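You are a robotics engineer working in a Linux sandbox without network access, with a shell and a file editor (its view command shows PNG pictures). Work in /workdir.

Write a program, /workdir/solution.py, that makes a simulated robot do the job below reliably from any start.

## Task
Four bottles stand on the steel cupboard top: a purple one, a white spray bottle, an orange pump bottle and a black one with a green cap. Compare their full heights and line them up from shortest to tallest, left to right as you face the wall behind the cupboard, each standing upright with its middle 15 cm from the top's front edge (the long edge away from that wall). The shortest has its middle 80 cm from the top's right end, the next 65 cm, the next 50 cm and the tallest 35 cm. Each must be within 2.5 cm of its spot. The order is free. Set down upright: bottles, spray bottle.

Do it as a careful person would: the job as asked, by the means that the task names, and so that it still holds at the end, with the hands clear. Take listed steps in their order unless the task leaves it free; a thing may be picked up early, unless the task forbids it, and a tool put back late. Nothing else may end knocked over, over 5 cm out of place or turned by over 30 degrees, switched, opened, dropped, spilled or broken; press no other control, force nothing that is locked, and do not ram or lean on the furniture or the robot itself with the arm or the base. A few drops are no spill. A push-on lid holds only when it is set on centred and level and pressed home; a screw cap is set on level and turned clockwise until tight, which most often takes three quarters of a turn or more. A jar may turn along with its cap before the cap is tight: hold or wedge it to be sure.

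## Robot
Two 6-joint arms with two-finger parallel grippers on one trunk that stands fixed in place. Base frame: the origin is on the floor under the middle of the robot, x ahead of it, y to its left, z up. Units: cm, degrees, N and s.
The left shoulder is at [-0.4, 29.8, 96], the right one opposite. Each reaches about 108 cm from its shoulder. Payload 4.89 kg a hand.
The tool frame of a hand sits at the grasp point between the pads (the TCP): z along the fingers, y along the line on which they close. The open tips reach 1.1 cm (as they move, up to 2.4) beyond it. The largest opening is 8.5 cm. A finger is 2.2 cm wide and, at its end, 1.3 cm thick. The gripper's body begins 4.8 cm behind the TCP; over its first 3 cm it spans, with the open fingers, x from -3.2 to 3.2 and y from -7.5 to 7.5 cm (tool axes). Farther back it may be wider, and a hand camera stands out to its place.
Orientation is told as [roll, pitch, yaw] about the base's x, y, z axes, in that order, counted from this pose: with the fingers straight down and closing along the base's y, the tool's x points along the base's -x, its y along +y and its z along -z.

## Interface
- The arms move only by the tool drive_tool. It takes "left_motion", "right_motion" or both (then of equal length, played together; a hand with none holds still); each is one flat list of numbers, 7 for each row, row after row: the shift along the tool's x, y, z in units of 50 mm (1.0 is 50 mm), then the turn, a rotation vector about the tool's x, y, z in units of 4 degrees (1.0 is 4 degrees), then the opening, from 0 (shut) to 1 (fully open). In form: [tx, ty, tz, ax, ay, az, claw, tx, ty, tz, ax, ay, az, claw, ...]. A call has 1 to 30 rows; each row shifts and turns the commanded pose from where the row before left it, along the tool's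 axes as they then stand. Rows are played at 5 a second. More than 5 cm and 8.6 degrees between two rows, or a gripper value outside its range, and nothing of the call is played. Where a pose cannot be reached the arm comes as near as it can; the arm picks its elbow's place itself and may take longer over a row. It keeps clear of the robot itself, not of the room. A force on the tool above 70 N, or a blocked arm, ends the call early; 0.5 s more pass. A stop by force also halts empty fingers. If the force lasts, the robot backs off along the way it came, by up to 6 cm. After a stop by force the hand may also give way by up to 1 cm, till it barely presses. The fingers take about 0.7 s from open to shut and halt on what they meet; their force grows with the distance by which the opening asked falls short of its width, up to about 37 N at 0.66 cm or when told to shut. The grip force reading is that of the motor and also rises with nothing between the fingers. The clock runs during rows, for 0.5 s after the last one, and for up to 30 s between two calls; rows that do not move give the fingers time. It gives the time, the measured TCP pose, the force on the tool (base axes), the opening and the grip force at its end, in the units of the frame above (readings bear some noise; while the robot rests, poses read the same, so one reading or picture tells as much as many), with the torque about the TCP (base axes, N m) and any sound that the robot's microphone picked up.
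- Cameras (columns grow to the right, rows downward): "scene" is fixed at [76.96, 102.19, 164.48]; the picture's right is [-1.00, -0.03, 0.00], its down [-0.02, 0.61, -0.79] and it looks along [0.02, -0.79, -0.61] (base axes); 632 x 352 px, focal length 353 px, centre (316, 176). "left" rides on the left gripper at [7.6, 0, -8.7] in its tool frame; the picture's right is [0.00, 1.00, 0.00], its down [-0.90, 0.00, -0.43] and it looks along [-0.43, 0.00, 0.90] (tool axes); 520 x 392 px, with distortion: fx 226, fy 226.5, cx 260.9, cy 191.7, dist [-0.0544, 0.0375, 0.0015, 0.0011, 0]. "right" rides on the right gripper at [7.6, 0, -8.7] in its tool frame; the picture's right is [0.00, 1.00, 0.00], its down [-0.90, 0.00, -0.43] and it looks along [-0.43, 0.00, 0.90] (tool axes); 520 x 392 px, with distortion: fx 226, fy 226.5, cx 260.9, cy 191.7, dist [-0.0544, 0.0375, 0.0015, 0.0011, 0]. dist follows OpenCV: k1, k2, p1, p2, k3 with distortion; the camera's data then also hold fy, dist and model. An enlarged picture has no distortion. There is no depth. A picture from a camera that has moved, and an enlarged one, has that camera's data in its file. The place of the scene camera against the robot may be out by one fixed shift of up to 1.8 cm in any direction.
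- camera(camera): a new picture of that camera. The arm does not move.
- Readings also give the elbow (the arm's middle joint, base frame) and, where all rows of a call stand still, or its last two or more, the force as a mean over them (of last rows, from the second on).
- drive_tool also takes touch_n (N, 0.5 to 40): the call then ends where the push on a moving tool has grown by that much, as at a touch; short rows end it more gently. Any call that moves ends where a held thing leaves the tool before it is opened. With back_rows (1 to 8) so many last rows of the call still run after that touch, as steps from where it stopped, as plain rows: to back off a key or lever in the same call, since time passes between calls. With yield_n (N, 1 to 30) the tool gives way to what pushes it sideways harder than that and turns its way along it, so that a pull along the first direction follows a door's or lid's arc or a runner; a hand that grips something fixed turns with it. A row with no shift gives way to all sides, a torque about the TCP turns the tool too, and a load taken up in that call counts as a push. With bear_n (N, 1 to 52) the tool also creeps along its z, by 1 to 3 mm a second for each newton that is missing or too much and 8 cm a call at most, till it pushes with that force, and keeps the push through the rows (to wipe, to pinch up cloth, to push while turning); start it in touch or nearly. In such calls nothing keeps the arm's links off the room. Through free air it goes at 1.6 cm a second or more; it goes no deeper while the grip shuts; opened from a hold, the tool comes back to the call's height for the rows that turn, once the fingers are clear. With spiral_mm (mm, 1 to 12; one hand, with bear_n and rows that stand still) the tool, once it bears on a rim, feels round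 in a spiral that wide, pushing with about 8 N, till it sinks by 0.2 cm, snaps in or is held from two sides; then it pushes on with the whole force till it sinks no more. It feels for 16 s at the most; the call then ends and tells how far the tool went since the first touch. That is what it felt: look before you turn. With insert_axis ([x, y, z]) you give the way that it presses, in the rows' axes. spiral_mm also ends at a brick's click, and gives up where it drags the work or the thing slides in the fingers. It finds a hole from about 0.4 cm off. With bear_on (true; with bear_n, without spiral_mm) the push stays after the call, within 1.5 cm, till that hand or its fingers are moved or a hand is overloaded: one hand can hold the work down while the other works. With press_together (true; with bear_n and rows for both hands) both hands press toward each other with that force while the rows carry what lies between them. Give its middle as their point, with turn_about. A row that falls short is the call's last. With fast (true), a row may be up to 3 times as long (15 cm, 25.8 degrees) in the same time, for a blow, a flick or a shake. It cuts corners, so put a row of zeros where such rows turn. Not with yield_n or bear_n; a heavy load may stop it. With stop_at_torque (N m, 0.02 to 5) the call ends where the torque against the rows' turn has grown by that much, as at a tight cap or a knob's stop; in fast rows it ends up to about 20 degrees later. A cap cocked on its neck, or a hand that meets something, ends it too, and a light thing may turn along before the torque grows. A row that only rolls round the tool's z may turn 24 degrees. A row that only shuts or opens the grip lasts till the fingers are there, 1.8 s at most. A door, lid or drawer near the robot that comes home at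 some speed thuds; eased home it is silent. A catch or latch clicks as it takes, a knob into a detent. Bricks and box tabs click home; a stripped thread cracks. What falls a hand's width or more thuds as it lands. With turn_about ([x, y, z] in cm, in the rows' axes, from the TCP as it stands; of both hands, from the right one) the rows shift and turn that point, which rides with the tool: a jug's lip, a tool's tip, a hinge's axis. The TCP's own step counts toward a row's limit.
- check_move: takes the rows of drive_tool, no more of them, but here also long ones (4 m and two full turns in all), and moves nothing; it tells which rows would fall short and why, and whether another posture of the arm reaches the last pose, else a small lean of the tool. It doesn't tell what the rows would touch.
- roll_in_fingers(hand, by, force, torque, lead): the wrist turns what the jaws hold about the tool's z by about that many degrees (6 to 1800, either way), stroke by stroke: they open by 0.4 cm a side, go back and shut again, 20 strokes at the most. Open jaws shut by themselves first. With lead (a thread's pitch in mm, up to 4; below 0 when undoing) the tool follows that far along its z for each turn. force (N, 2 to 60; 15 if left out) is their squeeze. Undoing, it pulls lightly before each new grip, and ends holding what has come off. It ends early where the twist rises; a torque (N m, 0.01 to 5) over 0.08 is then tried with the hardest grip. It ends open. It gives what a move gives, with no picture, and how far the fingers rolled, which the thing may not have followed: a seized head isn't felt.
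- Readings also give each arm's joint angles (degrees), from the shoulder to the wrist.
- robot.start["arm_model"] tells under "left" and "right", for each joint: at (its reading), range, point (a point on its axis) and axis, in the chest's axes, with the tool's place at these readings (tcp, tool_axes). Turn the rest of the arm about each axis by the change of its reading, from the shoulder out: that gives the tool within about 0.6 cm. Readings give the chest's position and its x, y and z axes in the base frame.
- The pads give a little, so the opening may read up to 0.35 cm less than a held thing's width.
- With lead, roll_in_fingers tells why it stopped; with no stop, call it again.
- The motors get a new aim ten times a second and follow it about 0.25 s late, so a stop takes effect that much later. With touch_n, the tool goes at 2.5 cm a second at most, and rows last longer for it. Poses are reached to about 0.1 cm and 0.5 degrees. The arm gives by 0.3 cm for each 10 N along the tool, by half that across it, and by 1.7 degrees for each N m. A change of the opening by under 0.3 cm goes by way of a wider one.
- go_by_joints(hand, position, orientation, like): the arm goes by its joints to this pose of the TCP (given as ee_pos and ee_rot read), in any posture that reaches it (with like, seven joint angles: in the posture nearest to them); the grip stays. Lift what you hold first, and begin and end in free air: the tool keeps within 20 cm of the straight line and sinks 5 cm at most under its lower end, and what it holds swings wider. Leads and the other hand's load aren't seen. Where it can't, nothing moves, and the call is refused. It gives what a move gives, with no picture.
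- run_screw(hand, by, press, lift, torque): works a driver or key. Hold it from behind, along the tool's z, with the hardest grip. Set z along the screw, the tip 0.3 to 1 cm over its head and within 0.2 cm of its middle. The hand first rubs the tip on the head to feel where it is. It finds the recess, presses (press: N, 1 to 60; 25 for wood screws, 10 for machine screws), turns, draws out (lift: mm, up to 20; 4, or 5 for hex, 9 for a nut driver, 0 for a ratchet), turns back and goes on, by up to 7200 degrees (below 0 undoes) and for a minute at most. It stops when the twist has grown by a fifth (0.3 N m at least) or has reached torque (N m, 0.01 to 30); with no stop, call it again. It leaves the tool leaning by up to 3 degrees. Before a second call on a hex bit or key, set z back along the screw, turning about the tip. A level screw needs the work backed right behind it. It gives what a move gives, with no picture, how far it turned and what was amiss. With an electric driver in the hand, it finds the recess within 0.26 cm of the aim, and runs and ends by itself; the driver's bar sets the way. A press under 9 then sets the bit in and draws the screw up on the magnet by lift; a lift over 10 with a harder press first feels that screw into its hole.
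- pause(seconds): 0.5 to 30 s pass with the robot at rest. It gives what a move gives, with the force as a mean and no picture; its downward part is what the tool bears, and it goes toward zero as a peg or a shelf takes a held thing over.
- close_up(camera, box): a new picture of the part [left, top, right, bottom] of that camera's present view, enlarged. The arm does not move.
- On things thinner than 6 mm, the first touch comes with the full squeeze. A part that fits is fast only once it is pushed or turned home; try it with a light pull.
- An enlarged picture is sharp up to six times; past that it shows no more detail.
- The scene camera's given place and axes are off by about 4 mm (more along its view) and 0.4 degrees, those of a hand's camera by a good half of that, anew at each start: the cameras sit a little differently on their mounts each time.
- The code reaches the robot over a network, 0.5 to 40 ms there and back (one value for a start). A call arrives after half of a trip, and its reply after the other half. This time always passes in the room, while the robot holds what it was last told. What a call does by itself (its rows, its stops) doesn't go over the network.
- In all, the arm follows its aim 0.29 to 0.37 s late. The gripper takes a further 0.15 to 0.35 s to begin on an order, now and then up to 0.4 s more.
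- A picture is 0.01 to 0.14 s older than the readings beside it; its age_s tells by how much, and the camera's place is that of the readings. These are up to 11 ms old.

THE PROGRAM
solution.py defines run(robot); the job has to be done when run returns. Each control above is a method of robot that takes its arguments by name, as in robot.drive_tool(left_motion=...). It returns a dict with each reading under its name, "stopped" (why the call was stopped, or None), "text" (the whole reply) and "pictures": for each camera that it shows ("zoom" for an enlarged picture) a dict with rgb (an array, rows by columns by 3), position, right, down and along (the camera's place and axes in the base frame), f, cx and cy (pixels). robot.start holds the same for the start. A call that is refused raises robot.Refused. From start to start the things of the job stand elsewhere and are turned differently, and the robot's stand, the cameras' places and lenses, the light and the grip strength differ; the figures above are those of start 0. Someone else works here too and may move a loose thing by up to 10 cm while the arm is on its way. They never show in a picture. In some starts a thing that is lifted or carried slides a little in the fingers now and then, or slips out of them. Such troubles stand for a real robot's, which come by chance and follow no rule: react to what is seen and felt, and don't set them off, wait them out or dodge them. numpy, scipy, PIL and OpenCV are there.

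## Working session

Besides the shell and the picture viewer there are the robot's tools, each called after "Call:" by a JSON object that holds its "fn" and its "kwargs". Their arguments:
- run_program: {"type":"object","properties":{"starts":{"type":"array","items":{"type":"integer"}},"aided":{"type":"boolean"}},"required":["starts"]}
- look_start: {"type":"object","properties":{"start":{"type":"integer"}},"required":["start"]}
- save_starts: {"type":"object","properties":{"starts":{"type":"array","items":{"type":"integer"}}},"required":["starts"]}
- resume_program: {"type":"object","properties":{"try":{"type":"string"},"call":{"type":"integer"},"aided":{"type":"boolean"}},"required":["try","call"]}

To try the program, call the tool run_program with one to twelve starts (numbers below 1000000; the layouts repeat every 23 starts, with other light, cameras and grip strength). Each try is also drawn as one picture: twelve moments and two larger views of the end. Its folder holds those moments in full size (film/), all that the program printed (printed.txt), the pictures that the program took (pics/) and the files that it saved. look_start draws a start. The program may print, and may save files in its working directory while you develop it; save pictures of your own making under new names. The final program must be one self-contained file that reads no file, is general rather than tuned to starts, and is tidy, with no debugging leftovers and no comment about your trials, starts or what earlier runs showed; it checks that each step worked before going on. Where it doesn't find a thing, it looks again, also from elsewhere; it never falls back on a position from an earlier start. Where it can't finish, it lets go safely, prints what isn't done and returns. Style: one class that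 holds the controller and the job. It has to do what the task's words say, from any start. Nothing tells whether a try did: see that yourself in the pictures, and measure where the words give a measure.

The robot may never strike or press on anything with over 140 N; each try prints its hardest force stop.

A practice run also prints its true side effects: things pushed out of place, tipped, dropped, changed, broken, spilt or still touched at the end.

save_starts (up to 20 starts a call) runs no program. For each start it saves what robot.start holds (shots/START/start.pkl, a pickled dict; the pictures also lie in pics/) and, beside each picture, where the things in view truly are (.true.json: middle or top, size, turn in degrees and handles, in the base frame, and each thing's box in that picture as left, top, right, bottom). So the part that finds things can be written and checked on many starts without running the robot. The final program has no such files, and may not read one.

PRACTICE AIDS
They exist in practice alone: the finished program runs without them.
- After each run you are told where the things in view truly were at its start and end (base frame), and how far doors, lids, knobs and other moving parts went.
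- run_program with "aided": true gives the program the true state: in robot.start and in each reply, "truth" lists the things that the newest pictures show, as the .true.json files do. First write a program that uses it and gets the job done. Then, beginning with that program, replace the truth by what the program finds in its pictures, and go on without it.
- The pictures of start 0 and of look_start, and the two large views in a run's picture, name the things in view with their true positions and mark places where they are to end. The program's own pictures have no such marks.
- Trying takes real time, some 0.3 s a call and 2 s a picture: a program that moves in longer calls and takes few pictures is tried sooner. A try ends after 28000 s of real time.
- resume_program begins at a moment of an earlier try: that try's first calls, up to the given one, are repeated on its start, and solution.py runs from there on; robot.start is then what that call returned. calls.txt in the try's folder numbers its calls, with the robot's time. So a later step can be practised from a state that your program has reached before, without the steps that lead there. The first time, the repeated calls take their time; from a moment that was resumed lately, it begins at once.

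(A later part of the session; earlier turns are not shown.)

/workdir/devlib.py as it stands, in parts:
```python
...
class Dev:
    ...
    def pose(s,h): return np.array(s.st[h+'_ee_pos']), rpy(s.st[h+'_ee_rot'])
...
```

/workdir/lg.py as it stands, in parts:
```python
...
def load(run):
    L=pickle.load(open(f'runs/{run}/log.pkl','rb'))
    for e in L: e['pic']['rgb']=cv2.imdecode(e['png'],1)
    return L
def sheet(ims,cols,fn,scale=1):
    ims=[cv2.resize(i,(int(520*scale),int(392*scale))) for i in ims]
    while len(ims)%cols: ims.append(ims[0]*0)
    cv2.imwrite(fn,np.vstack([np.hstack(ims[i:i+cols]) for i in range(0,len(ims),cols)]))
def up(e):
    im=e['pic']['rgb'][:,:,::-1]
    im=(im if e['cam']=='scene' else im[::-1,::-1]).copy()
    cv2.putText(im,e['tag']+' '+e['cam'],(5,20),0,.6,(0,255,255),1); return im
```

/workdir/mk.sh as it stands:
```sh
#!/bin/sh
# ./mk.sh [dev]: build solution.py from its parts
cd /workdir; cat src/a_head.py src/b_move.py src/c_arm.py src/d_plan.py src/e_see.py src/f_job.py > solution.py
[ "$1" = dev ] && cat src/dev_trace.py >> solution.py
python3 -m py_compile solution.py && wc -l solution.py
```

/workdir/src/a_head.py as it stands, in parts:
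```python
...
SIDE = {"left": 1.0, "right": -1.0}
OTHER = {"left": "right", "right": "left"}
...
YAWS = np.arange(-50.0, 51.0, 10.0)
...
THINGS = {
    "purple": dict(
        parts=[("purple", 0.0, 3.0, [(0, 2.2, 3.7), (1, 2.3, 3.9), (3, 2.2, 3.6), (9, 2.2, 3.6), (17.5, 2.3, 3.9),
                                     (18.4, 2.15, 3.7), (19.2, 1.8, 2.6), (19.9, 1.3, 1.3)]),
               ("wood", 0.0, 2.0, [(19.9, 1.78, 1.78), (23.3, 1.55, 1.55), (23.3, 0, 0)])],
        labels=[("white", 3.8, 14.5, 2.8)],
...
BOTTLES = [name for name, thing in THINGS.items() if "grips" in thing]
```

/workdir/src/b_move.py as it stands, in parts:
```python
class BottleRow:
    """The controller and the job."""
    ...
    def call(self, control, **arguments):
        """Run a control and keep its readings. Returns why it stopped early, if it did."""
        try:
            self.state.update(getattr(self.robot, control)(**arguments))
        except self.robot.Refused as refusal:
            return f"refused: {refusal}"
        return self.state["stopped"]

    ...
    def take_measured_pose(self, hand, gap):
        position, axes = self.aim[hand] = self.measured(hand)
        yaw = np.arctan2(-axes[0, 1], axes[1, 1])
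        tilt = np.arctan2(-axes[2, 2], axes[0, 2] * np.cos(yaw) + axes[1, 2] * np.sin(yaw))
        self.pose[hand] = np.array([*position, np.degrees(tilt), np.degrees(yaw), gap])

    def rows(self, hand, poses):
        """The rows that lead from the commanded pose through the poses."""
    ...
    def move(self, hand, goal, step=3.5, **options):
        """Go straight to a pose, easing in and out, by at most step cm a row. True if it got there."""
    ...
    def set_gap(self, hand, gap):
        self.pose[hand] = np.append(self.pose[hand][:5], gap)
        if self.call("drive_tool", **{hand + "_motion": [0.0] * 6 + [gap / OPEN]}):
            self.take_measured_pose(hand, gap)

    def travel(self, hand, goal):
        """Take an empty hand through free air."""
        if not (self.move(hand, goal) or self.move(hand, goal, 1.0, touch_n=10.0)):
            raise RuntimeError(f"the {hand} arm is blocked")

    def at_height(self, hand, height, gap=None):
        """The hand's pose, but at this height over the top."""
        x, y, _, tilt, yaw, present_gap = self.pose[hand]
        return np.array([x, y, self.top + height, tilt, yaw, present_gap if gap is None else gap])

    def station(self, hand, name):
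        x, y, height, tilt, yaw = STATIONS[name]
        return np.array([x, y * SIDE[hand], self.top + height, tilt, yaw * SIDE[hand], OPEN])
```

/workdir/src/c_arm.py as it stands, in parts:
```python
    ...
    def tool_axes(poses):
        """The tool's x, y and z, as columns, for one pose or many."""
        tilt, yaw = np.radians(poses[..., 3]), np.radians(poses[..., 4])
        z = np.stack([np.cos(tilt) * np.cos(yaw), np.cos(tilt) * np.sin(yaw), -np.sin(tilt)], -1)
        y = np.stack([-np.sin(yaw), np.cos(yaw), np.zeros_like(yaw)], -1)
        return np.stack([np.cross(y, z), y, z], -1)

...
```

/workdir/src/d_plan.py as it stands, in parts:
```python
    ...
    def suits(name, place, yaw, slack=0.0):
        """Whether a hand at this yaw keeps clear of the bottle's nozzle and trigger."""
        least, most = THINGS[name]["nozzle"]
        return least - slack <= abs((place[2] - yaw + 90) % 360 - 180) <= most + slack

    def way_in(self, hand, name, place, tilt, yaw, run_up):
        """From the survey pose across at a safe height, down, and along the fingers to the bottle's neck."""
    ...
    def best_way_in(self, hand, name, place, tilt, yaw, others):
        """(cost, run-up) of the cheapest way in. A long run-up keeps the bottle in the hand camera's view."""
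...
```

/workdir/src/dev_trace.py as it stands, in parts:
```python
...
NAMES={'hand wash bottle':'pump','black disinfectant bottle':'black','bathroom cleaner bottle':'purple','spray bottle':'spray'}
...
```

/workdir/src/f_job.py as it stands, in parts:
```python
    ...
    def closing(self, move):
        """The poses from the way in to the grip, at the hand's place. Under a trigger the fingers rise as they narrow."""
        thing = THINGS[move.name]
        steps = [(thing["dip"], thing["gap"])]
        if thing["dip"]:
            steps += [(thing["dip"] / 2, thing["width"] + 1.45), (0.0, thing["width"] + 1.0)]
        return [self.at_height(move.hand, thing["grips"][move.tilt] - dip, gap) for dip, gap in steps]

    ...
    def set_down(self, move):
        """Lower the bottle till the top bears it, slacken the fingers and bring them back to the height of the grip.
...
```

```bash
cd /workdir && for s in 21 22; do grep -A32 '^MOVE.*spray' runs/017_start$s/printed.txt | grep -v '^ *$' | cut -c1-200; echo; done; cat lg.py h2.py
```

```text
MOVE t=260.1 spray left 3 -30.0 22.0 cost 224 [100.9  12.8  -2. ] -> [ 69.  -25.2 -20. ]
   sight 22.0 e(0.5 -0.3 -2) shift 1.0 p 0.79 c 0.07 pro 9743 
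   sight 15.0 e(0.3 -0.2 -2) shift 0.2 p 0.82 c 0.07 pro 15054 
   sight 9.0 e(0.3 -0.2 -2) shift 0.0 p 0.82 c 0.05 pro 21801 
   sight 5.5 e(0.2 -0.1 -2) shift 0.1 p 0.81 c 0.04 pro 29480 
   sight 0.0 e(0.1 -0.0 -2) shift 0.2 p 0.04 c 0.00 pro 3056 
   hang -0.4 gap 3.04 Fz 1.9 true 0.0 e(0.3 -0.0 -2)
   hang -0.4 gap 3.04 Fz -7.8 true 0.1 e(0.3 -0.0 -2)
   hang -0.3 gap 3.04 Fz -6.9 true 0.2 e(0.3 -0.1 -2)
   hang -0.4 gap 3.04 Fz -8.3 true 0.1 e(0.3 0.1 -2)
   hang -0.3 gap 3.04 Fz -8.1 true 0.1 e(0.2 -0.0 -2)
   hang -0.4 gap 3.04 Fz -8.4 true 0.2 e(0.3 -0.1 -2)
   down 0.5 [60.  28.1] t 329.1
The spray bottle has slid in the fingers by 0.5 cm; gripping it anew.
   hang -0.2 gap 3.05 Fz 1.1 true 0.0 e(0.2 0.0 1)
   hang 0.1 gap 3.05 Fz -8.1 true 0.2 e(0.1 0.1 1)
   hang -0.3 gap 3.05 Fz -8.2 true 0.0 e(0.2 -0.1 1)
   down 0.32 [60.  13.7] t 348.9
The spray bottle has slid in the fingers by 0.3 cm; gripping it anew.
   hang -0.1 gap 3.02 Fz -0.4 true 0.0 e(0.1 0.2 2)
   hang -0.1 gap 3.02 Fz -8.5 true 0.0 e(0.0 0.1 2)
   hang -0.1 gap 3.02 Fz -7.7 true 0.1 e(0.1 0.0 2)
   hang -0.1 gap 3.02 Fz -8.3 true 0.0 e(0.0 0.2 3)
   hang -0.3 gap 3.02 Fz -8.2 true -0.1 e(0.1 0.2 2)
   down -0.07 [ 69.  -25.2] t 383.1
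   sight 22.0 e(0.4 -0.0 -1) shift 0.3 p 0.88 c 0.02 pro 11246 
  locate 2 ['purplee(-0.1 -0.1 0)', 'blacke(0.0 -0.1 0)', 'spraye(-0.1 0.0 1)', 'pumpe(-0.1 -0.1 -4)', 'sponge[105.4  56.9  13.7]']
The bottles stand in their row.
SUMMARY t 401.8 pics 108 ['pumpe(0.0 0.1 0)', 'blacke(0.2 0.2 0)', 'purplee(-0.0 0.1 0)', 'spraye(0.2 0.2 -7)']

MOVE t=205.9 spray left 22 -10.0 22.0 cost 236 [106.6  15.8  -1.9] -> [ 74. -20. -10.]
   sight 22.0 e(0.3 0.0 -2) shift 0.8 p 0.52 c 0.14 pro 5861 
   sight 15.0 e(0.1 0.1 -2) shift 0.2 p 0.59 c 0.15 pro 10117 
   sight 9.0 e(0.2 0.1 -3) shift 0.1 p 0.61 c 0.16 pro 15176 
   sight 5.5 e(0.1 0.2 2) shift 0.1 p 0.64 c 0.16 pro 21303 
   sight 0.0 e(-0.0 0.4 2) shift 0.3 p 0.08 c 0.02 pro 4588 
   hang 0.1 gap 3.04 Fz 1.5 true 0.0 e(0.1 0.3 2)
   hang 0.1 gap 3.04 Fz -7.1 true 0.1 e(0.1 0.3 2)
   hang 0.2 gap 3.04 Fz -7.5 true 0.1 e(0.0 0.2 2)
   hang 0.1 gap 3.04 Fz -8.4 true 0.1 e(0.1 0.1 2)
   hang 0.1 gap 3.04 Fz -7.5 true 0.1 e(0.1 0.1 2)
   hang 0.1 gap 3.04 Fz -7.8 true 0.2 e(0.1 0.0 3)
   hang 0.1 gap 3.04 Fz -7.9 true 0.2 e(0.1 0.0 2)
   hang 0.1 gap 3.04 Fz -7.7 true 0.1 e(0.1 0.1 2)
   hang -0.1 gap 3.04 Fz -7.9 true 0.0 e(0.0 0.1 2)
   down 0.45 [65.  -7.6] t 290.3
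The spray bottle has slid in the fingers by 0.4 cm; gripping it anew.
   hang -0.1 gap 2.95 Fz 0.4 true 0.0 e(0.8 0.2 4)
   hang -0.2 gap 2.95 Fz -7.6 true 0.1 e(0.8 0.2 4)
   hang 0.0 gap 2.95 Fz -8.3 true 0.1 e(0.8 0.0 4)
   down 0.2 [ 71.9 -18.6] t 310.6
The spray bottle has slid in the fingers by 0.2 cm; gripping it anew.
   hang -0.8 gap 3.18 Fz -0.1 true 0.0 e(1.7 -0.1 2)
   hang -0.9 gap 3.18 Fz -9.0 true 0.0 e(1.7 -0.1 -0)
   down -0.03 [ 74. -20.] t 325.0
   sight 22.0 e(0.2 0.0 -1) shift 1.6 p 0.86 c 0.02 pro 10891 
  locate 2 ['purplee(-0.2 0.0 -0)', 'blacke(-0.3 -0.1 0)', 'spraye(-0.3 0.1 1)', 'pumpe(-0.3 -0.2 -7)', 'sponge[106.4  50.1  11.1]']
MOVE t=343.3 pump left 38 -30.0 22.0 cost 40 [98.9 11.3 -2.8] -> [ 74.  25. -30.]
   sight 22.0 e(-0.0 -0.2 1) shift 0.3 p 0.74 c 0.05 pro 3532 
   sight 15.0 e(-0.0 -0.2 3) shift 0.0 p 0.73 c 0.08 pro 5536 
   sight 9.0 e(-0.1 -0.0 1) shift 0.2 p 0.64 c 0.14 pro 8315 
   sight 5.5 e(0.1 -0.0 -0) shift 0.2 p 0.42 c 0.01 pro 7602 
   sight 0.0 e(0.1 -0.1 -0) shift 0.0 p 0.17 c 0.01 pro 5563 

import pickle,cv2,numpy as np
def load(run):
    L=pickle.load(open(f'runs/{run}/log.pkl','rb'))
    for e in L: e['pic']['rgb']=cv2.imdecode(e['png'],1)
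    return L
def sheet(ims,cols,fn,scale=1):
    ims=[cv2.resize(i,(int(520*scale),int(392*scale))) for i in ims]
    while len(ims)%cols: ims.append(ims[0]*0)
    cv2.imwrite(fn,np.vstack([np.hstack(ims[i:i+cols]) for i in range(0,len(ims),cols)]))
def up(e):
    im=e['pic']['rgb'][:,:,::-1]
    im=(im if e['cam']=='scene' else im[::-1,::-1]).copy()
    cv2.putText(im,e['tag']+' '+e['cam'],(5,20),0,.6,(0,255,255),1); return im
import numpy as np, pickle, time, sys, glob, os, cv2
from lg import load
from pdev import tstate, NAMES
np.set_printoptions(suppress=True,precision=2,linewidth=170)
def build():
    g={}; exec(compile(''.join(open(f'src/{p}.py').read() for p in ('a_head','b_move','c_arm','d_plan','e_see','f_job')),'sol','exec'),g); return g
class R: pass
def make(g,L):
    r=R(); r.start=pickle.load(open('shots/0/start.pkl','rb')); b=g['BottleRow'](r)
    t=[e for e in L if 'steel cupboard top' in e['truth']]
    if t:
        t=t[0]['truth']['steel cupboard top']['top']; b.corner=np.array([t[0]-30.2,t[1]-60]); b.length=120.
    for c in ('left','right'):
        es=[e for e in L if e['tag'] in('survey','stock') and e['cam']==c]; b.calibrate(c,es[0]['pic']); view(b,es[es[0]['tag']=='stock'])
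    return b
def view(b,e,white=True):
    b.pose={h:p.copy() for h,p in e['pose'].items()}; b.picture=lambda hand:e['pic']; return b.look(e["cam"],white)
def idle(e): return abs(abs(e['pose'][e['cam']][1])-52)<.1 and abs(e['pose'][e['cam']][0]-50)<.1
```

```bash
cd /workdir && python3 - <<'E'
from lg import *
L=load('017_start505')
for i,e in enumerate(L):
    if 'spray' in e['tag']:
        t=e['truth'].get('spray bottle'); print(i,e['tag'],e['cam'],np.round(e['pose']['left'],1),e['gap']['left'],t and (t['centre'],t['yaw'],t['tilt']))
ims=[up(e) for e in L if e['tag']=='carry:spray']
sheet(ims,4,'/tmp/a.png',0.62)
E
sed -n 158,166p runs/017_start505/calls.txt
```

```text
52 in:spray right [ 86.7  19.3 130.   22.  -10.    6.4] 6.46 ([107.1, 15.7, 103.5], 90.0, 0)
53 in:spray right [ 86.7  19.3 116.2  22.  -10.    6.4] 6.46 ([107.1, 15.7, 103.5], 90.0, 0)
54 in:spray left [ 86.7  19.3 116.2  22.  -10.    6.4] 6.46 ([107.1, 15.7, 103.5], 90.0, 0)
55 in:spray right [ 93.8  18.1 113.6  22.  -10.    6.4] 6.46 ([107.1, 15.7, 103.5], 90.0, 0)
56 in:spray left [ 93.8  18.1 113.6  22.  -10.    6.4] 6.46 ([107.1, 15.7, 103.5], 90.0, 0)
57 in:spray right [ 99.3  17.2 111.4  22.  -10.    6.4] 6.46 ([107.1, 15.7, 103.5], 90.0, 0)
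58 in:spray left [ 99.3  17.2 111.4  22.  -10.    6.4] 6.46 ([107.1, 15.7, 103.5], 90.0, 0)
59 in:spray right [102.4  16.6 110.1  22.  -10.    6.4] 6.46 ([107.1, 15.7, 103.5], 90.0, 0)
60 in:spray left [102.4  16.6 110.1  22.  -10.    6.4] 6.46 ([107.1, 15.7, 103.5], 90.0, 0)
61 in:spray right [107.4  15.8 108.   22.  -10.    6.4] 6.46 ([107.1, 15.7, 103.5], 90.0, 0)
62 in:spray left [107.4  15.8 108.   22.  -10.    6.4] 6.46 ([107.1, 15.7, 103.5], 90.0, 0)
63 carry:spray left [107.4  15.8 109.1  22.  -10.    0. ] 3.07 ([107.1, 15.6, 103.5], 90.0, 1)
64 carry:spray right [107.4  15.8 112.6  22.  -10.    0. ] 3.07 ([107.1, 15.7, 107.1], 90.0, 0)
65 carry:spray left [107.4  15.8 112.6  22.  -10.    0. ] 3.07 ([107.1, 15.7, 107.0], 90.0, 0)
66 carry:spray right [107.   22.  112.6  22.  -10.    0. ] 3.07 ([106.8, 21.9, 107.0], 89.0, 1)
67 carry:spray left [107.   22.  112.6  22.  -10.    0. ] 3.07 ([106.8, 21.9, 107.0], 89.0, 1)
68 carry:spray right [ 98.   25.  112.6  22.  -10.    0. ] 3.07 ([97.7, 24.9, 107.0], 89.0, 1)
69 carry:spray left [ 98.   25.  112.6  22.  -10.    0. ] 3.07 ([97.7, 24.8, 107.0], 89.0, 1)
158 256.7 s camera
159 256.8 s camera
160 260.9 s drive_tool
161 262.5 s pause
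162 266.7 s drive_tool
163 268.4 s drive_tool
164 271.1 s drive_tool
165 273.9 s drive_tool
166 275.0 s pause
```

View /tmp/a.png

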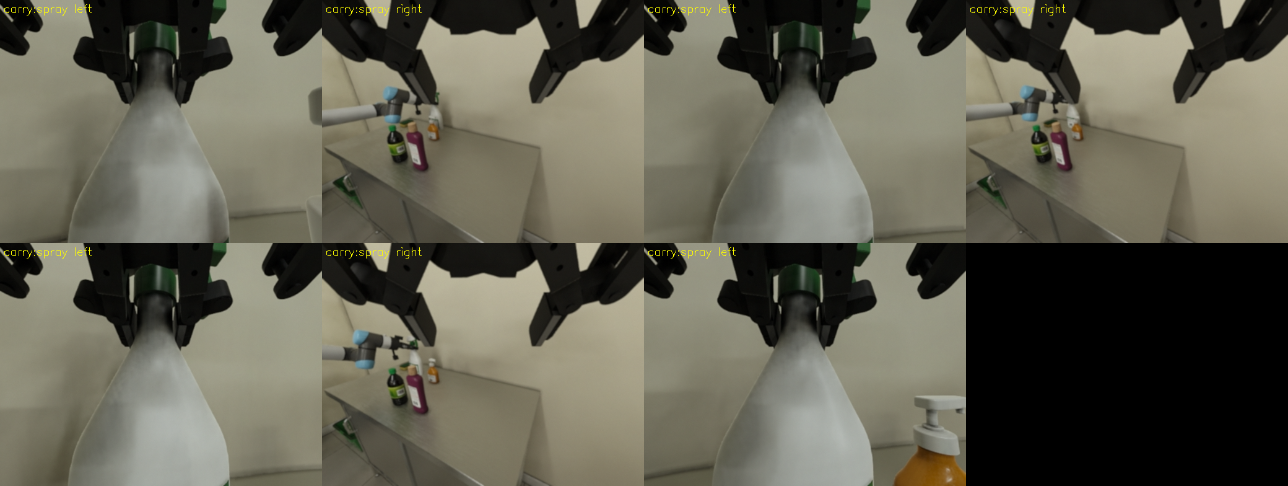

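```bash
cd /workdir && cat > solution.py <<'E'
import numpy as np, cv2
from scipy.spatial.transform import Rotation
def run(robot):
    s=robot.start
    A=Rotation.from_euler('xyz',s['left_ee_rot'],degrees=True).as_matrix()*[-1,1,-1]
    d=np.array([-1.0,-0.1,0])@A/5
    for i in range(22):
        r=robot.drive_tool(left_motion=[*map(float,d*0.8),0,0,0,0]*1)
        p=r if 'truth' in r and r.get('pictures') else robot.camera(camera='left')
        t=[t for t in p.get('truth',[]) if t['name']=='spray bottle']
        print(r['time'],r['left_ee_pos'],r['left_finger_gap'],r['left_grasp_force'],r['left_wrist_force'],r['left_torque'],r['stopped'],t and (t[0]['centre'],t[0]['tilt']))
        if r['left_finger_gap']<1: break
    print((' '*99+chr(10))*40)
E
```

```text
(no output)
```

Call:
{"fn": "resume_program", "kwargs": {"try": "017_start505", "call": 159, "aided": true}}

```text
start 505: the program ran to its end; ended at 267 s after 20 calls; force stops 0; side effects: spray tipped; spray was dropped, not set down; picture: runs/018_start505/film.png
truly, at the start (base frame, cm): hand wash bottle middle [99.1, 11.3, 96.8], turned 90.0 degrees; steel cupboard top top [89.2, 5.0, 90.0], turned -90.0 degrees; black disinfectant bottle middle [94.2, -24.1, 99.5], turned -139.0 degrees; bathroom cleaner bottle middle [75.8, 37.5, 101.5], turned 90.0 degrees; spray bottle middle [107.1, 15.7, 103.5], turned 90.0 degrees; bottle cap middle [75.8, 37.5, 111.6], turned 90.0 degrees
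truly, at the end (base frame, cm): hand wash bottle middle [99.1, 11.3, 96.8], turned 90.0 degrees; steel cupboard top top [89.2, 5.0, 90.0], turned -90.0 degrees; black disinfectant bottle middle [73.6, 10.0, 99.5], turned -138.0 degrees; bathroom cleaner bottle middle [74.2, -5.1, 101.5], turned 90.0 degrees; spray bottle middle [101.0, 24.8, 92.7], turned 66.0 degrees; hand wash bottle pump middle [99.1, 10.3, 105.8], slid to -0.0 (shut 0.0, open 1.3); bottle cap middle [73.6, 10.0, 108.4], turned -138.0 degrees; spray bottle trigger middle [107.8, 17.9, 92.1], turned to -0.0 degrees (shut 0.0, open 20.0); bottle cap middle [74.2, -5.1, 111.6], turned 90.0 degrees; sponge middle [106.2, 50.0, 91.6]
truly, parts that move: hand wash bottle pump slides from 0 (shut) to 13 (open) mm: -0 at the start, -0 to -0 on the way, -0 at the end; spray bottle trigger turns from 0 (shut) to 20 (open) degrees: -0 at the start, -0 to -0 on the way, -0 at the end
```

```bash
cd /workdir && grep -v '^ *$' runs/018_start505/printed.txt | cut -c1-260; ls runs/018_start505 runs/018_start505/pics
```

```text
258.7 [97.26, 24.95, 112.34] 3.05 28.9 [0.1, 1.2, -8.4] [-0.03, -0.06, -0.01] None ([97.0, 24.8, 106.9], 1)
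259.7 [96.44, 24.82, 112.41] 3.05 29.1 [-0.4, -0.5, -9.0] [-0.03, -0.01, -0.01] None ([96.2, 24.6, 107.0], 1)
260.6 [95.66, 24.82, 112.47] 3.05 29.0 [-0.3, 0.9, -7.5] [0.0, -0.02, -0.02] None ([95.4, 24.6, 107.0], 1)
261.7 [94.79, 24.62, 112.47] 3.05 28.9 [0.2, -0.4, -7.2] [-0.02, 0.0, -0.02] None ([94.6, 24.5, 107.0], 1)
262.6 [93.99, 24.7, 112.5] 3.05 29.5 [-0.8, -0.2, -8.0] [-0.01, -0.05, -0.04] None ([93.8, 24.5, 107.1], 1)
263.5 [93.25, 24.48, 112.44] 3.05 29.6 [0.9, 0.4, -7.7] [-0.03, -0.01, -0.05] None ([93.0, 24.3, 107.0], 1)
264.4 [92.33, 24.34, 112.45] 3.05 29.1 [-0.8, -0.4, -8.0] [-0.01, -0.04, 0.04] None ([92.1, 24.2, 107.0], 1)
265.4 [91.58, 24.41, 112.5] 3.05 28.7 [-0.3, 0.3, -7.7] [-0.02, -0.03, 0.0] None ([91.4, 24.2, 107.1], 1)
266.3 [90.73, 24.3, 112.57] 3.45 8.5 [0.0, 0.8, -8.1] [-0.08, 0.08, 0.0] None ([91.8, 24.7, 103.8], 8)
267.4 [90.07, 24.24, 112.54] 0.0 20.8 [0.2, 0.1, -1.1] [-0.02, -0.02, 0.01] stopped in row 1 (left hand): the held thing left the tool; the commanded pose is now the measured one ([101.0, 24.8, 92.7], 93)
runs/018_start505:
calls.txt
film
film.png
pics
printed.txt
solution.py

runs/018_start505/pics:
186_left.json
186_left.png
189_left.json
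189_left.png
191_left.json
191_left.png
193_left.json
193_left.png
195_left.json
195_left.png
197_left.json
197_left.png
199_left.json
199_left.png
201_left.json
201_left.png
203_left.json
203_left.png
205_left.json
205_left.png
207_left.json
207_left.png
```

```bash
cd /workdir && grep -H -E '^LIFT' runs/*/solution.py | awk -F/ '{print substr($2,1,3), $3}' | sort | uniq -c; for r in runs/009_start10 runs/010_start10 runs/010_start20; do echo == $r; grep -E 'VARIANT|DROP|caught|FELL' $r/printed.txt | cut -c1-200 | head -40; done; python3 - <<'E'
import cv2,numpy as np
ims=[cv2.imread(f'/workdir/runs/018_start505/pics/{n}_left.png')[::-1,::-1] for n in (201,203,205,207)]
cv2.imwrite('/tmp/a.png',np.vstack([np.hstack(ims[:2]),np.hstack(ims[2:])]))
E
```

```text
      2 005 solution.py:LIFT = 3.5
      8 008 solution.py:LIFT = 3.5
      4 009 solution.py:LIFT = 3.5
      6 010 solution.py:LIFT = 3.5
     12 011 solution.py:LIFT = 3.5
      2 012 solution.py:LIFT = 3.5
      6 013 solution.py:LIFT = 3.5
     12 014 solution.py:LIFT = 3.5
      1 015 solution.py:LIFT = 3.5
      6 016 solution.py:LIFT = 3.5
     12 017 solution.py:LIFT = 3.5
== runs/009_start10
VARIANT spray {'grips': {22: 19.1}} ('left', 22, np.float64(0.0))
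   DROP     t=35.1 tcp [80.45, -8.48, 112.66] err [-0.02 -0.01  0.05] F [-0.3, 2.1, -0.6] T [0.28, -0.06, 0.02] gap 3.48 8.9 | rel [1.2 1.2] foot 89.6 hang 23.1 tilt 10 yaw 81.0 
   caught   t=37.4 tcp [80.44, -8.51, 112.67] err [-0.03 -0.04  0.06] F [0.6, 2.4, -0.8] T [0.34, -0.06, 0.03] gap 3.48 25.8 | rel [1.3 1.2] foot 89.6 hang 23.1 tilt 10 yaw 81.0 
   DROP     t=53.1 tcp [74.75, -11.7, 112.61] err [ 0.02  0.03 -0.  ] F [1.2, 1.4, 0.2] T [0.16, -0.18, -0.02] gap 3.51 8.0 | rel [0.5 1.5] foot 89.5 hang 23.1 tilt 13 yaw 79.0 
   caught   t=55.4 tcp [74.76, -11.73, 112.61] err [ 0.03  0.   -0.  ] F [0.5, 1.2, -0.2] T [0.25, -0.14, 0.02] gap 3.51 25.8 | rel [0.5 1.5] foot 89.5 hang 23.1 tilt 13 yaw 79.0 
   DROP     t=70.6 tcp [69.04, -14.93, 112.67] err [0.04 0.07 0.06] F [-0.1, -0.2, -6.0] T [-0.08, -0.07, -0.02] gap 3.59 10.4 | rel [0.3 1.5] foot 89.5 hang 23.2 tilt 13 yaw 77.0 
   caught   t=72.8 tcp [68.99, -14.95, 112.67] err [-0.01  0.05  0.06] F [1.4, 0.8, -5.7] T [-0.03, -0.07, 0.01] gap 3.59 26.8 | rel [0.2 1.4] foot 89.5 hang 23.2 tilt 13 yaw 77.0 
VARIANT pump {'grips': {33: 12.2}} ('right', 33, np.float64(10.0))
   DROP     t=123.6 tcp [92.38, -25.99, 105.62] err [ 0.08 -0.04 -0.09] F [0.2, -1.1, 0.3] T [0.03, 0.07, -0.01] gap 3.38 6.2 | rel [ 0.9 -1.7] foot 89.6 hang 16.0 tilt 17 yaw 101.0 
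   caught   t=125.9 tcp [92.36, -26.03, 105.62] err [ 0.06 -0.08 -0.09] F [-0.2, -0.5, 0.3] T [0.07, -0.01, 0.04] gap 2.96 24.7 | rel [ 0.2 -0.8] foot 89.9 hang 15.7 tilt 14 yaw 104.0 
   DROP     t=142.3 tcp [84.82, -26.66, 105.71] err [ 0.02  0.04 -0.  ] F [0.2, 0.1, -3.7] T [0.02, -0.02, 0.0] gap 3.32 0.5 | rel [ 0.4 -1. ] foot 90.5 hang 15.2 tilt 9 yaw 127.0 
   caught   t=145.4 tcp [84.81, -26.67, 105.76] err [0.01 0.03 0.05] F [-0.2, 0.1, 0.0] T [0.05, 0.01, 0.01] gap 3.22 22.7 | rel [ 0.5 -1. ] foot 90.6 hang 15.2 tilt 9 yaw 127.0 
   DROP     t=163.1 tcp [77.26, -27.46, 105.53] err [-0.04 -0.01 -0.18] F [0.1, -1.0, 0.1] T [0.02, -0.01, 0.0] gap 3.24 0.0 | rel [ 4.4 -1.3] foot 90.0 hang 15.5 tilt 0 yaw 150.0 
   caught   t=165.6 tcp [77.37, -27.41, 105.45] err [ 0.07  0.04 -0.26] F [0.2, 0.5, -0.3] T [0.0, 0.04, 0.03] gap 0.0 22.0 | rel [ 4.3 -1.4] foot 90.0 hang 15.5 tilt 0 yaw 150.0 
== runs/010_start10
VARIANT spray {'grips': {0: 18.7}, 'dip': 0.7} ('right', 0, np.float64(0.0))
   DROP     t=35.1 tcp [80.44, -8.46, 112.23] err [-0.03  0.01  0.02] F [0.1, 2.2, -1.1] T [0.09, -0.05, 0.01] gap 3.45 3.5 | rel [0.4 0.9] foot 89.6 hang 22.6 tilt 9 yaw 93.0 
   caught   t=37.2 tcp [80.42, -8.44, 112.23] err [-0.05  0.03  0.02] F [-0.2, 1.9, 0.1] T [-0.06, 0.03, -0.01] gap 3.45 25.3 | rel [0.4 0.8] foot 89.6 hang 22.6 tilt 9 yaw 93.0 
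   DROP     t=53.2 tcp [74.67, -11.83, 112.27] err [-0.06 -0.1   0.06] F [1.1, 1.6, 2.3] T [0.18, -0.02, 0.03] gap 3.47 7.7 | rel [0.9 1.1] foot 89.6 hang 22.7 tilt 10 yaw 89.0 
   caught   t=55.9 tcp [74.65, -11.8, 112.27] err [-0.08 -0.07  0.06] F [0.2, 2.7, 2.7] T [0.23, -0.06, 0.01] gap 3.47 25.9 | rel [0.9 1.1] foot 89.6 hang 22.7 tilt 10 yaw 89.0 
   DROP     t=71.3 tcp [68.91, -14.9, 112.18] err [-0.09  0.1  -0.03] F [-0.3, 1.0, 1.2] T [0.17, 0.0, -0.02] gap 3.47 5.2 | rel [0.9 1.1] foot 89.6 hang 22.6 tilt 10 yaw 93.0 
   caught   t=74.0 tcp [68.94, -14.89, 112.17] err [-0.06  0.11 -0.04] F [-0.7, 1.6, 2.9] T [0.01, 0.03, 0.03] gap 3.47 25.2 | rel [1.  1.1] foot 89.6 hang 22.6 tilt 10 yaw 93.0 
== runs/010_start20
VARIANT spray {'grips': {0: 18.7}, 'dip': 0.7} ('left', 0, np.float64(-10.0))
   DROP     t=33.8 tcp [79.68, 12.82, 112.26] err [-0.17  0.07  0.06] F [-0.3, 1.8, 3.1] T [0.25, -0.06, 0.04] gap 3.43 8.6 | rel [0.6 0.9] foot 89.7 hang 22.6 tilt 8 yaw 90.0 
   caught   t=36.2 tcp [79.65, 12.81, 112.26] err [-0.2   0.06  0.06] F [0.2, 0.9, 3.0] T [0.04, 0.0, 0.07] gap 3.43 42.2 | rel [0.6 0.8] foot 89.7 hang 22.6 tilt 8 yaw 90.0 
   DROP     t=52.0 tcp [74.57, 7.45, 112.29] err [-0.03 -0.05  0.09] F [-0.3, 1.3, 3.1] T [0.24, -0.07, -0.03] gap 3.46 8.6 | rel [0.7 1.4] foot 89.6 hang 22.7 tilt 12 yaw 89.0 
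   caught   t=55.0 tcp [74.53, 7.48, 112.28] err [-0.07 -0.02  0.08] F [-0.5, 2.6, 3.0] T [0.21, -0.02, 0.02] gap 3.46 41.7 | rel [0.8 1.3] foot 89.6 hang 22.7 tilt 12 yaw 89.0 
   DROP     t=70.6 tcp [69.29, 2.24, 112.39] err [-0.06 -0.01  0.19] F [0.2, 1.6, 4.2] T [0.4, -0.2, 0.02] gap 3.45 17.6 | rel [0.4 1.2] foot 89.7 hang 22.7 tilt 10 yaw 90.0 
   caught   t=73.0 tcp [69.29, 2.21, 112.39] err [-0.06 -0.04  0.19] F [0.8, 3.2, 3.1] T [0.39, -0.13, 0.01] gap 3.45 42.9 | rel [0.4 1.1] foot 89.7 hang 22.7 tilt 10 yaw 90.0 
VARIANT pump {'grips': {38: 5.0}, 'neck': 7.8, 'gap': 8.5, 'nozzle': (60, 120)} ('left', 38, np.float64(0.0))
   DROP     t=135.4 tcp [74.0, -1.02, 98.46] err [-0.03 -0.02 -0.04] F [0.1, -0.2, 0.2] T [-0.02, 0.06, 0.01] gap 7.93 0.1 | rel [ 0.2 -0.2] foot 90.0 hang 8.5 tilt 0 yaw 90.0 
   caught   t=138.6 tcp [73.98, -1.03, 98.5] err [-0.05 -0.03  0.  ] F [0.1, -0.1, 0.4] T [0.02, 0.01, 0.01] gap 7.63 42.6 | rel [0.3 0. ] foot 90.0 hang 8.5 tilt 0 yaw 91.0 
   DROP     t=154.8 tcp [72.21, 6.12, 98.53] err [-0.14  0.12  0.03] F [-1.5, -1.3, 0.6] T [-0.03, 0.05, -0.01] gap 7.87 1.2 | rel [ 0.3 -0.1] foot 90.0 hang 8.5 tilt 0 yaw 90.0 
   caught   t=158.0 tcp [72.19, 6.1, 98.57] err [-0.16  0.1   0.07] F [-0.4, 0.5, 2.1] T [0.03, 0.02, -0.01] gap 7.64 43.2 | rel [0.3 0. ] foot 90.0 hang 8.6 tilt 0 yaw 91.0 
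   DROP     t=174.4 tcp [70.66, 12.92, 98.65] err [-0.02 -0.08  0.15] F [-0.2, -1.0, 0.3] T [0.0, -0.01, -0.01] gap 7.91 0.5 | rel [ 0.1 -0.1] foot 90.0 hang 8.7 tilt 0 yaw 82.0 
   caught   t=177.4 tcp [70.65, 12.92, 98.69] err [-0.02 -0.08  0.19] F [0.6, -0.2, 3.1] T [0.03, -0.03, -0.04] gap 7.58 43.6 | rel [ 0.2 -0. ] foot 90.0 hang 8.7 tilt 0 yaw 83.0 
```

View /tmp/a.png

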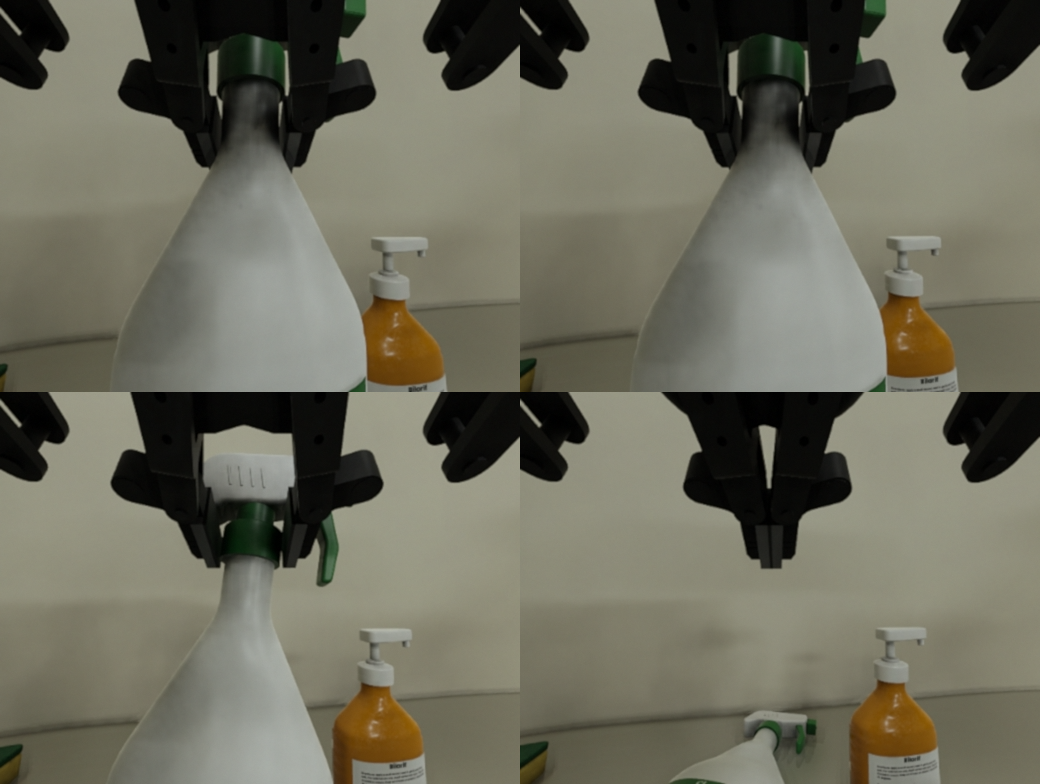

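```bash
cd /workdir && cat > src/exp2.py <<'E'

class Exp(Dev):
    def true(s,n):
        return [s.T[k] for k,v in NAMES.items() if v==n][0]
    def refresh(s):
        s.upd(s.robot.camera(camera='scene'))
    def true_place(s,n):
        t=s.true(n); return (t['centre'][0],t['centre'][1],(t['yaw']-90.0+180)%360-180 if n!='black' else 0.0)
    def upd(s,rep):
        for t in rep.get('truth',[]): s.T[t['name']]=t
    def trial(s,name,tilt,lift,ang,grip_gap,deep):
        th=THINGS[name]; s.places={n:s.true_place(n) for n in BOTTLES}; place=s.places[name]; others={k:v for k,v in s.places.items() if k!=name}
        opts=[(s.best_way_in(h,name,place,tilt,y,others)[0]+abs(y-place[2]),h,y) for h in SIDE for y in YAWS if s.suits(name,place,y)]
        if not opts or min(opts)[0]>2000: print('NOWAY',name,tilt); return True
        _,hand,yaw=min(opts); m=SimpleNamespace(name=name,hand=hand,tilt=tilt,yaw=yaw)
        if s.hand!=hand:
            if s.hand: s.move(s.hand,s.at_height(s.hand,40)); s.move(s.hand,s.station(s.hand,'survey'))
            s.travel(OTHER[hand],s.station(OTHER[hand],'aside'))
        place=(place[0]+deep*np.cos(np.radians(yaw)),place[1]+deep*np.sin(np.radians(yaw)),place[2])
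        way=s.way_in(hand,name,place,tilt,yaw,9.0)
        if s.hand!=hand or s.name!=name: s.move(hand,s.at_height(hand,40)); s.move(hand,way[1])
        s.hand,s.name=hand,name
        s.move(hand,way[2]); s.move(hand,way[3],1.5)
        for p in s.closing(m): s.move(hand,p,0.3)
        s.set_gap(hand,0.0); w=s.state[hand+'_finger_gap']
        shut=0.0 if grip_gap is None else w-grip_gap
        s.move(hand,s.at_height(hand,th['grips'][tilt]+lift,shut),0.8)
        d=0.5*np.array([np.cos(np.radians(ang)),np.sin(np.radians(ang)),0,0,0,0])
        poses=s.pose[hand]+np.outer(np.arange(1,9),d); poses[:,5]=shut; poses[4:7,5]=w+0.25
        s.call('drive_tool',**s.rows(hand,poses)); s.take_measured_pose(hand,shut)
        s.set_gap(hand,shut); s.call('pause',seconds=1.0); s.upd(s.robot.camera(camera=hand)); s.refresh(); t=s.true(name)
        line='TRIAL %s tilt %d lift %.1f dir %d grip %s deep %.1f | gap %.2f tilt %d rel %s z %.1f'%(name,tilt,lift,ang,grip_gap,deep,s.state[hand+'_finger_gap'],t['tilt'],np.round(np.subtract(t['centre'][:2],s.pose[hand][:2]),1),t['foot_top_z'][0])
        if t['tilt']<30:
            BottleRow.set_down(s,m)
            for p in reversed(s.closing(m)): s.move(hand,p,0.3)
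        s.move(hand,s.pose[hand]-9*np.append(s.tool_axes(s.pose[hand])[:,2],np.zeros(3)),1.5)
        s.upd(s.robot.camera(camera=hand)); s.refresh(); t=s.true(name)
        print(line,'| end tilt',t['tilt'],t['centre'],t['yaw'],'FELL' if t['tilt']>30 else '')
        return t['tilt']<30
    def run(s):
        s.hand=s.name=None
        for h in SIDE: s.travel(h,s.at_height(h,45))
        for h in SIDE: s.travel(h,s.station(h,'survey')); s.upd(s.robot.camera(camera=h))
        top=s.T['steel cupboard top']['top']; s.corner=np.array([top[0]-30.2,top[1]-60]); s.length=120.
        down=set()
        for v in VARIANTS:
            if v[0] not in down and not s.trial(*v): down.add(v[0])
def run(robot):
    try: Exp(robot).run()
    except Exception: print(traceback.format_exc())
    print((' '*99+chr(10))*40)
E
./mk.sh dev; cat src/exp2.py >> solution.py; cat >> solution.py <<'E'
VARIANTS=[('spray',t,l,a,None,0.) for l in (2.0,3.5) for t in (3,12,22) for a in (180,90,0,270)]+[('purple',t,l,a,None,0.) for l in (3.5,2.0) for t in (32,58) for a in (180,90,0,270)]
E
```

```text
1015 solution.py
```

Call:
{"fn": "run_program", "kwargs": {"starts": [9,2], "aided": true}}

```text
start 9: the program ran to its end; ended at 77 s after 48 calls; force stops 0; side effects: bath tipped; bath on the floor; bath/cap on the floor; spray is still touched; spray trigger is still touched; picture: runs/019_start9/film.png
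truly, at the start (base frame, cm): hand wash bottle middle [97.3, -20.4, 96.8], turned 90.0 degrees; steel cupboard top top [89.2, 0.0, 90.0], turned -90.0 degrees; black disinfectant bottle middle [76.9, -28.6, 99.5], turned 60.0 degrees; bathroom cleaner bottle middle [70.5, 32.7, 101.5], turned 90.0 degrees; spray bottle middle [84.0, 13.0, 103.5], turned 90.0 degrees; bottle cap middle [76.9, -28.6, 108.4], turned 60.0 degrees; bottle cap middle [70.5, 32.7, 111.6], turned 90.0 degrees
truly, at the end (base frame, cm): hand wash bottle middle [97.3, -20.4, 96.8], turned 90.0 degrees; steel cupboard top top [89.2, 0.0, 90.0], turned -90.0 degrees; black disinfectant bottle middle [76.9, -28.6, 99.5], turned 60.0 degrees; bathroom cleaner bottle middle [-43.2, 30.1, 2.3], turned 105.0 degrees; spray bottle middle [48.9, -57.6, 129.9], turned 116.0 degrees; spray bottle trigger middle [51.6, -57.1, 139.2], turned to -0.0 degrees (shut 0.0, open 20.0); bottle cap middle [76.9, -28.6, 108.4], turned 60.0 degrees
truly, parts that move: spray bottle trigger turns from 0 (shut) to 20 (open) degrees: -0 at the start, -0 to -0 on the way, -0 at the end; hand wash bottle pump slides from 0 (shut) to 13 (open) mm: -0 at the start, -0 to -0 on the way, -0 at the end

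start 2: the program ran to its end; ended at 172 s after 106 calls; force stops 0; side effects: bath tipped; spray is still touched; spray trigger is still touched; picture: runs/019_start2/film.png
truly, at the start (base frame, cm): hand wash bottle middle [101.6, -19.6, 96.8], turned 90.0 degrees; steel cupboard top top [84.2, 5.0, 90.0], turned -90.0 degrees; black disinfectant bottle middle [81.5, -15.6, 99.5], turned 72.0 degrees; bathroom cleaner bottle middle [85.0, 36.8, 101.5], turned 90.0 degrees; spray bottle middle [89.0, 8.4, 103.5], turned 90.0 degrees; bottle cap middle [81.5, -15.6, 108.4], turned 72.0 degrees; bottle cap middle [85.0, 36.8, 111.6], turned 90.0 degrees
truly, at the end (base frame, cm): hand wash bottle middle [101.6, -19.6, 96.8], turned 90.0 degrees; steel cupboard top top [84.2, 5.0, 90.0], turned -90.0 degrees; black disinfectant bottle middle [81.5, -15.6, 99.5], turned 72.0 degrees; bathroom cleaner bottle middle [71.0, 32.0, 92.2], turned 118.0 degrees; spray bottle middle [48.8, -54.5, 130.4], turned 82.0 degrees; bottle cap middle [62.0, 27.2, 92.3], turned 118.0 degrees; sponge middle [105.0, 37.5, 91.6]
truly, parts that move: spray bottle trigger turns from 0 (shut) to 20 (open) degrees: -0 at the start, -0 to -0 on the way, -0 at the end; hand wash bottle pump slides from 0 (shut) to 13 (open) mm: -0 at the start, -0 to -0 on the way, -0 at the end
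```

```bash
cd /workdir && for s in 9 2; do grep -v '^ *$' runs/019_start$s/printed.txt | cut -c1-260; done
```

```text
TRIAL spray tilt 3 lift 2.0 dir 180 grip None deep 0.0 | gap 3.31 tilt 6 rel [ 0.4 -1. ] z 89.8 | end tilt 30 [71.8, 11.1, 103.0] 85.0 
TRIAL purple tilt 32 lift 3.5 dir 180 grip None deep 0.0 | gap 0.00 tilt 7 rel [-0.2  0.6] z 89.9 | end tilt 90 [-43.2, 30.1, 2.3] 105.0 FELL
TRIAL spray tilt 3 lift 2.0 dir 180 grip None deep 0.0 | gap 3.34 tilt 8 rel [ 0.4 -1.2] z 89.7 | end tilt 25 [75.3, 6.8, 103.3] 86.0 
TRIAL spray tilt 3 lift 2.0 dir 90 grip None deep 0.0 | gap 3.68 tilt 12 rel [-2.6 -1.6] z 89.8 | end tilt 25 [65.5, 9.2, 103.2] 64.0 
TRIAL spray tilt 3 lift 2.0 dir 0 grip None deep 0.0 | gap 0.00 tilt 11 rel [-20.7 -63.8] z 116.4 | end tilt 11 [48.7, -54.6, 130.8] 83.0 
NOWAY spray 3
NOWAY spray 12
NOWAY spray 12
NOWAY spray 12
NOWAY spray 12
NOWAY spray 22
NOWAY spray 22
NOWAY spray 22
NOWAY spray 22
NOWAY spray 3
NOWAY spray 3
NOWAY spray 3
NOWAY spray 3
NOWAY spray 12
NOWAY spray 12
NOWAY spray 12
NOWAY spray 12
NOWAY spray 22
NOWAY spray 22
NOWAY spray 22
NOWAY spray 22
TRIAL purple tilt 32 lift 3.5 dir 180 grip None deep 0.0 | gap 3.53 tilt 4 rel [ 1.7 -0.7] z 89.9 | end tilt 0 [83.1, 35.5, 101.5] 88.0 
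   !!! STOP stock stopped in row 1 (left hand): the held thing left the tool; the commanded pose is now the measured one
   !!! SHORT stock [ 83.   39.4 111.5  30.7  -0.2   7.5] [ 82.8  39.4 113.2  30.8  -0.6   7.5]
   !!! SHORT stock [ 75.1  39.4 117.8  30.8  -0.6   7.5] [ 75.4  39.4 116.1  30.7  -0.2   7.5]
TRIAL purple tilt 32 lift 3.5 dir 90 grip None deep 0.0 | gap 0.01 tilt 0 rel [ 0.2 -1.8] z 90.0 | end tilt 90 [71.0, 32.0, 92.2] 118.0 FELL
```

View /workdir/runs/019_start2/film.png

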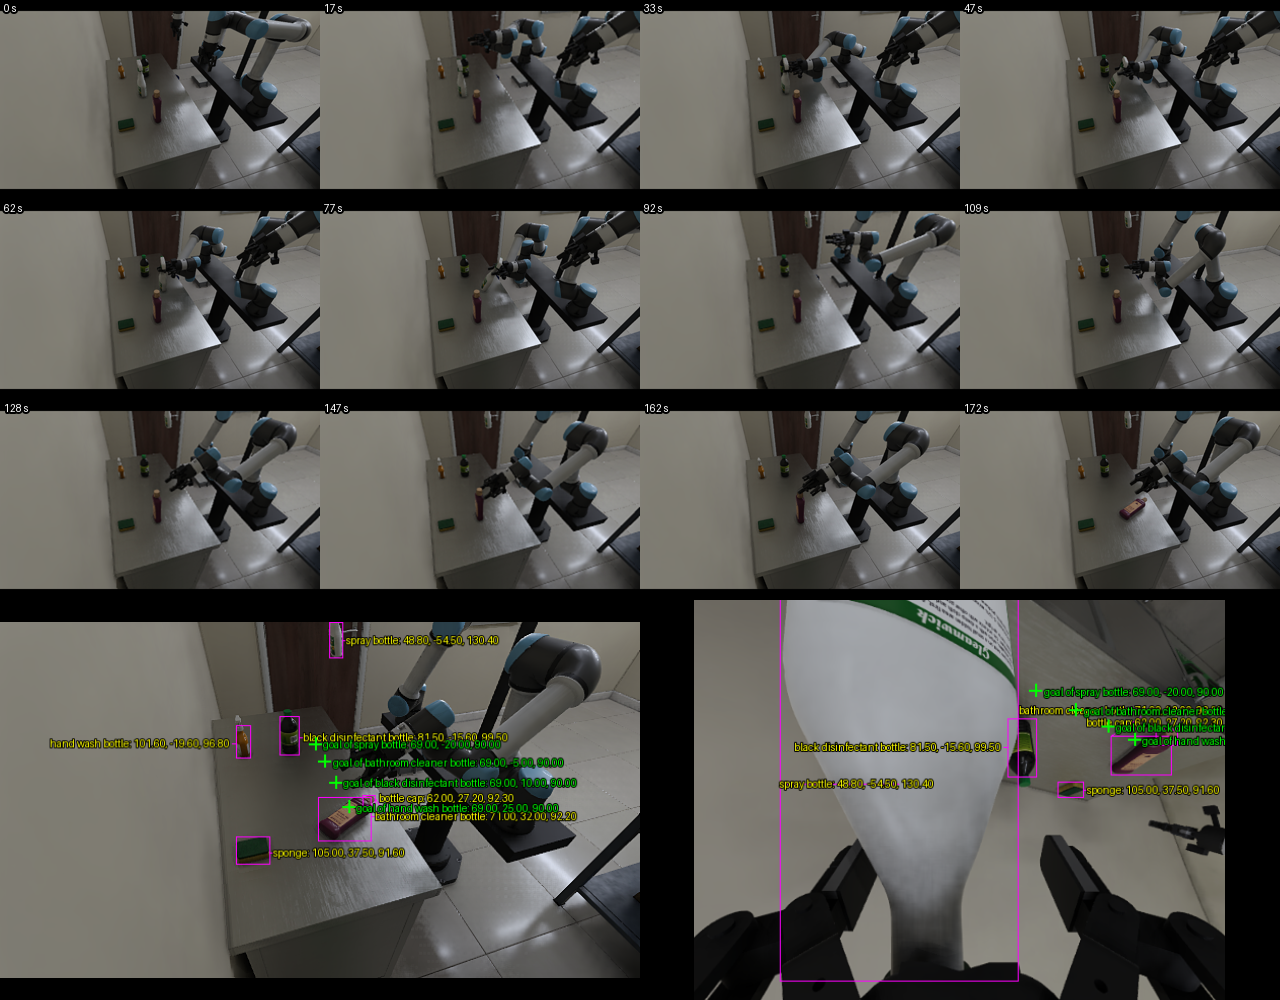

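```bash
cd /workdir && ls runs/019_start2/pics | grep png | head -20 | tr '\n' ' '; sed -n 1,45p runs/019_start2/calls.txt | tr '\n' ';'; python3 - <<'E'
import cv2,numpy as np,glob
fs=sorted(glob.glob('/workdir/runs/019_start2/pics/*_right.png'))[-7:-3]+sorted(glob.glob('/workdir/runs/019_start9/pics/*_[rl]*.png'))[-4:-2]
print(fs)
ims=[cv2.imread(f)[::-1,::-1] for f in fs]
cv2.imwrite('/tmp/a.png',np.vstack([np.hstack(ims[:3]),np.hstack(ims[3:])]))
E
```

```text
000_left.png 000_right.png 000_scene.png 005_left.png 007_right.png 023_right.png 024_scene.png 035_right.png 036_scene.png 048_right.png 049_scene.png 060_right.png 061_scene.png 080_left.png 081_scene.png 088_left.png 089_scene.png 101_left.png 102_scene.png 110_left.png 1 1.9 s drive_tool;2 3.9 s drive_tool;3 6.5 s drive_tool;4 6.6 s camera;5 9.0 s drive_tool;6 9.0 s camera;7 11.9 s drive_tool;8 17.2 s drive_tool;9 19.7 s drive_tool;10 22.1 s drive_tool;11 23.6 s drive_tool;12 25.4 s drive_tool;13 26.8 s drive_tool;14 28.5 s drive_tool;15 30.7 s drive_tool;16 31.6 s drive_tool;17 33.1 s pause;18 33.1 s camera;19 33.2 s camera;20 34.7 s pause;21 35.8 s drive_tool;22 37.3 s pause;23 39.0 s drive_tool;24 41.2 s drive_tool;25 43.4 s drive_tool;26 44.8 s drive_tool;27 47.3 s drive_tool;28 47.3 s camera;29 47.3 s camera;30 49.0 s drive_tool;31 51.5 s drive_tool;32 53.1 s drive_tool;33 54.8 s drive_tool;34 56.0 s drive_tool;35 57.7 s drive_tool;36 59.9 s drive_tool;37 60.8 s drive_tool;38 62.3 s pause;39 62.3 s camera;40 62.4 s camera;41 63.9 s pause;42 65.2 s drive_tool;43 66.7 s pause;44 68.5 s drive_tool;45 70.5 s drive_tool;['/workdir/runs/019_start2/pics/000_right.png', '/workdir/runs/019_start2/pics/007_right.png', '/workdir/runs/019_start2/pics/023_right.png', '/workdir/runs/019_start9/pics/023_right.png',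 '/workdir/runs/019_start9/pics/035_right.png']Traceback (most recent call last):
  File "<stdin>", line 5, in <module>
    return _nx.concatenate(arrs, 0, dtype=dtype, casting=casting)
           ~~~~~~~~~~~~~~~^^^^^^^^^^^^^^^^^^^^^^^^^^^^^^^^^^^^^^^
ValueError: all the input array dimensions except for the concatenation axis must match exactly, but along dimension 1, the array at index 0 has size 1560 and the array at index 1 has size 1040
```

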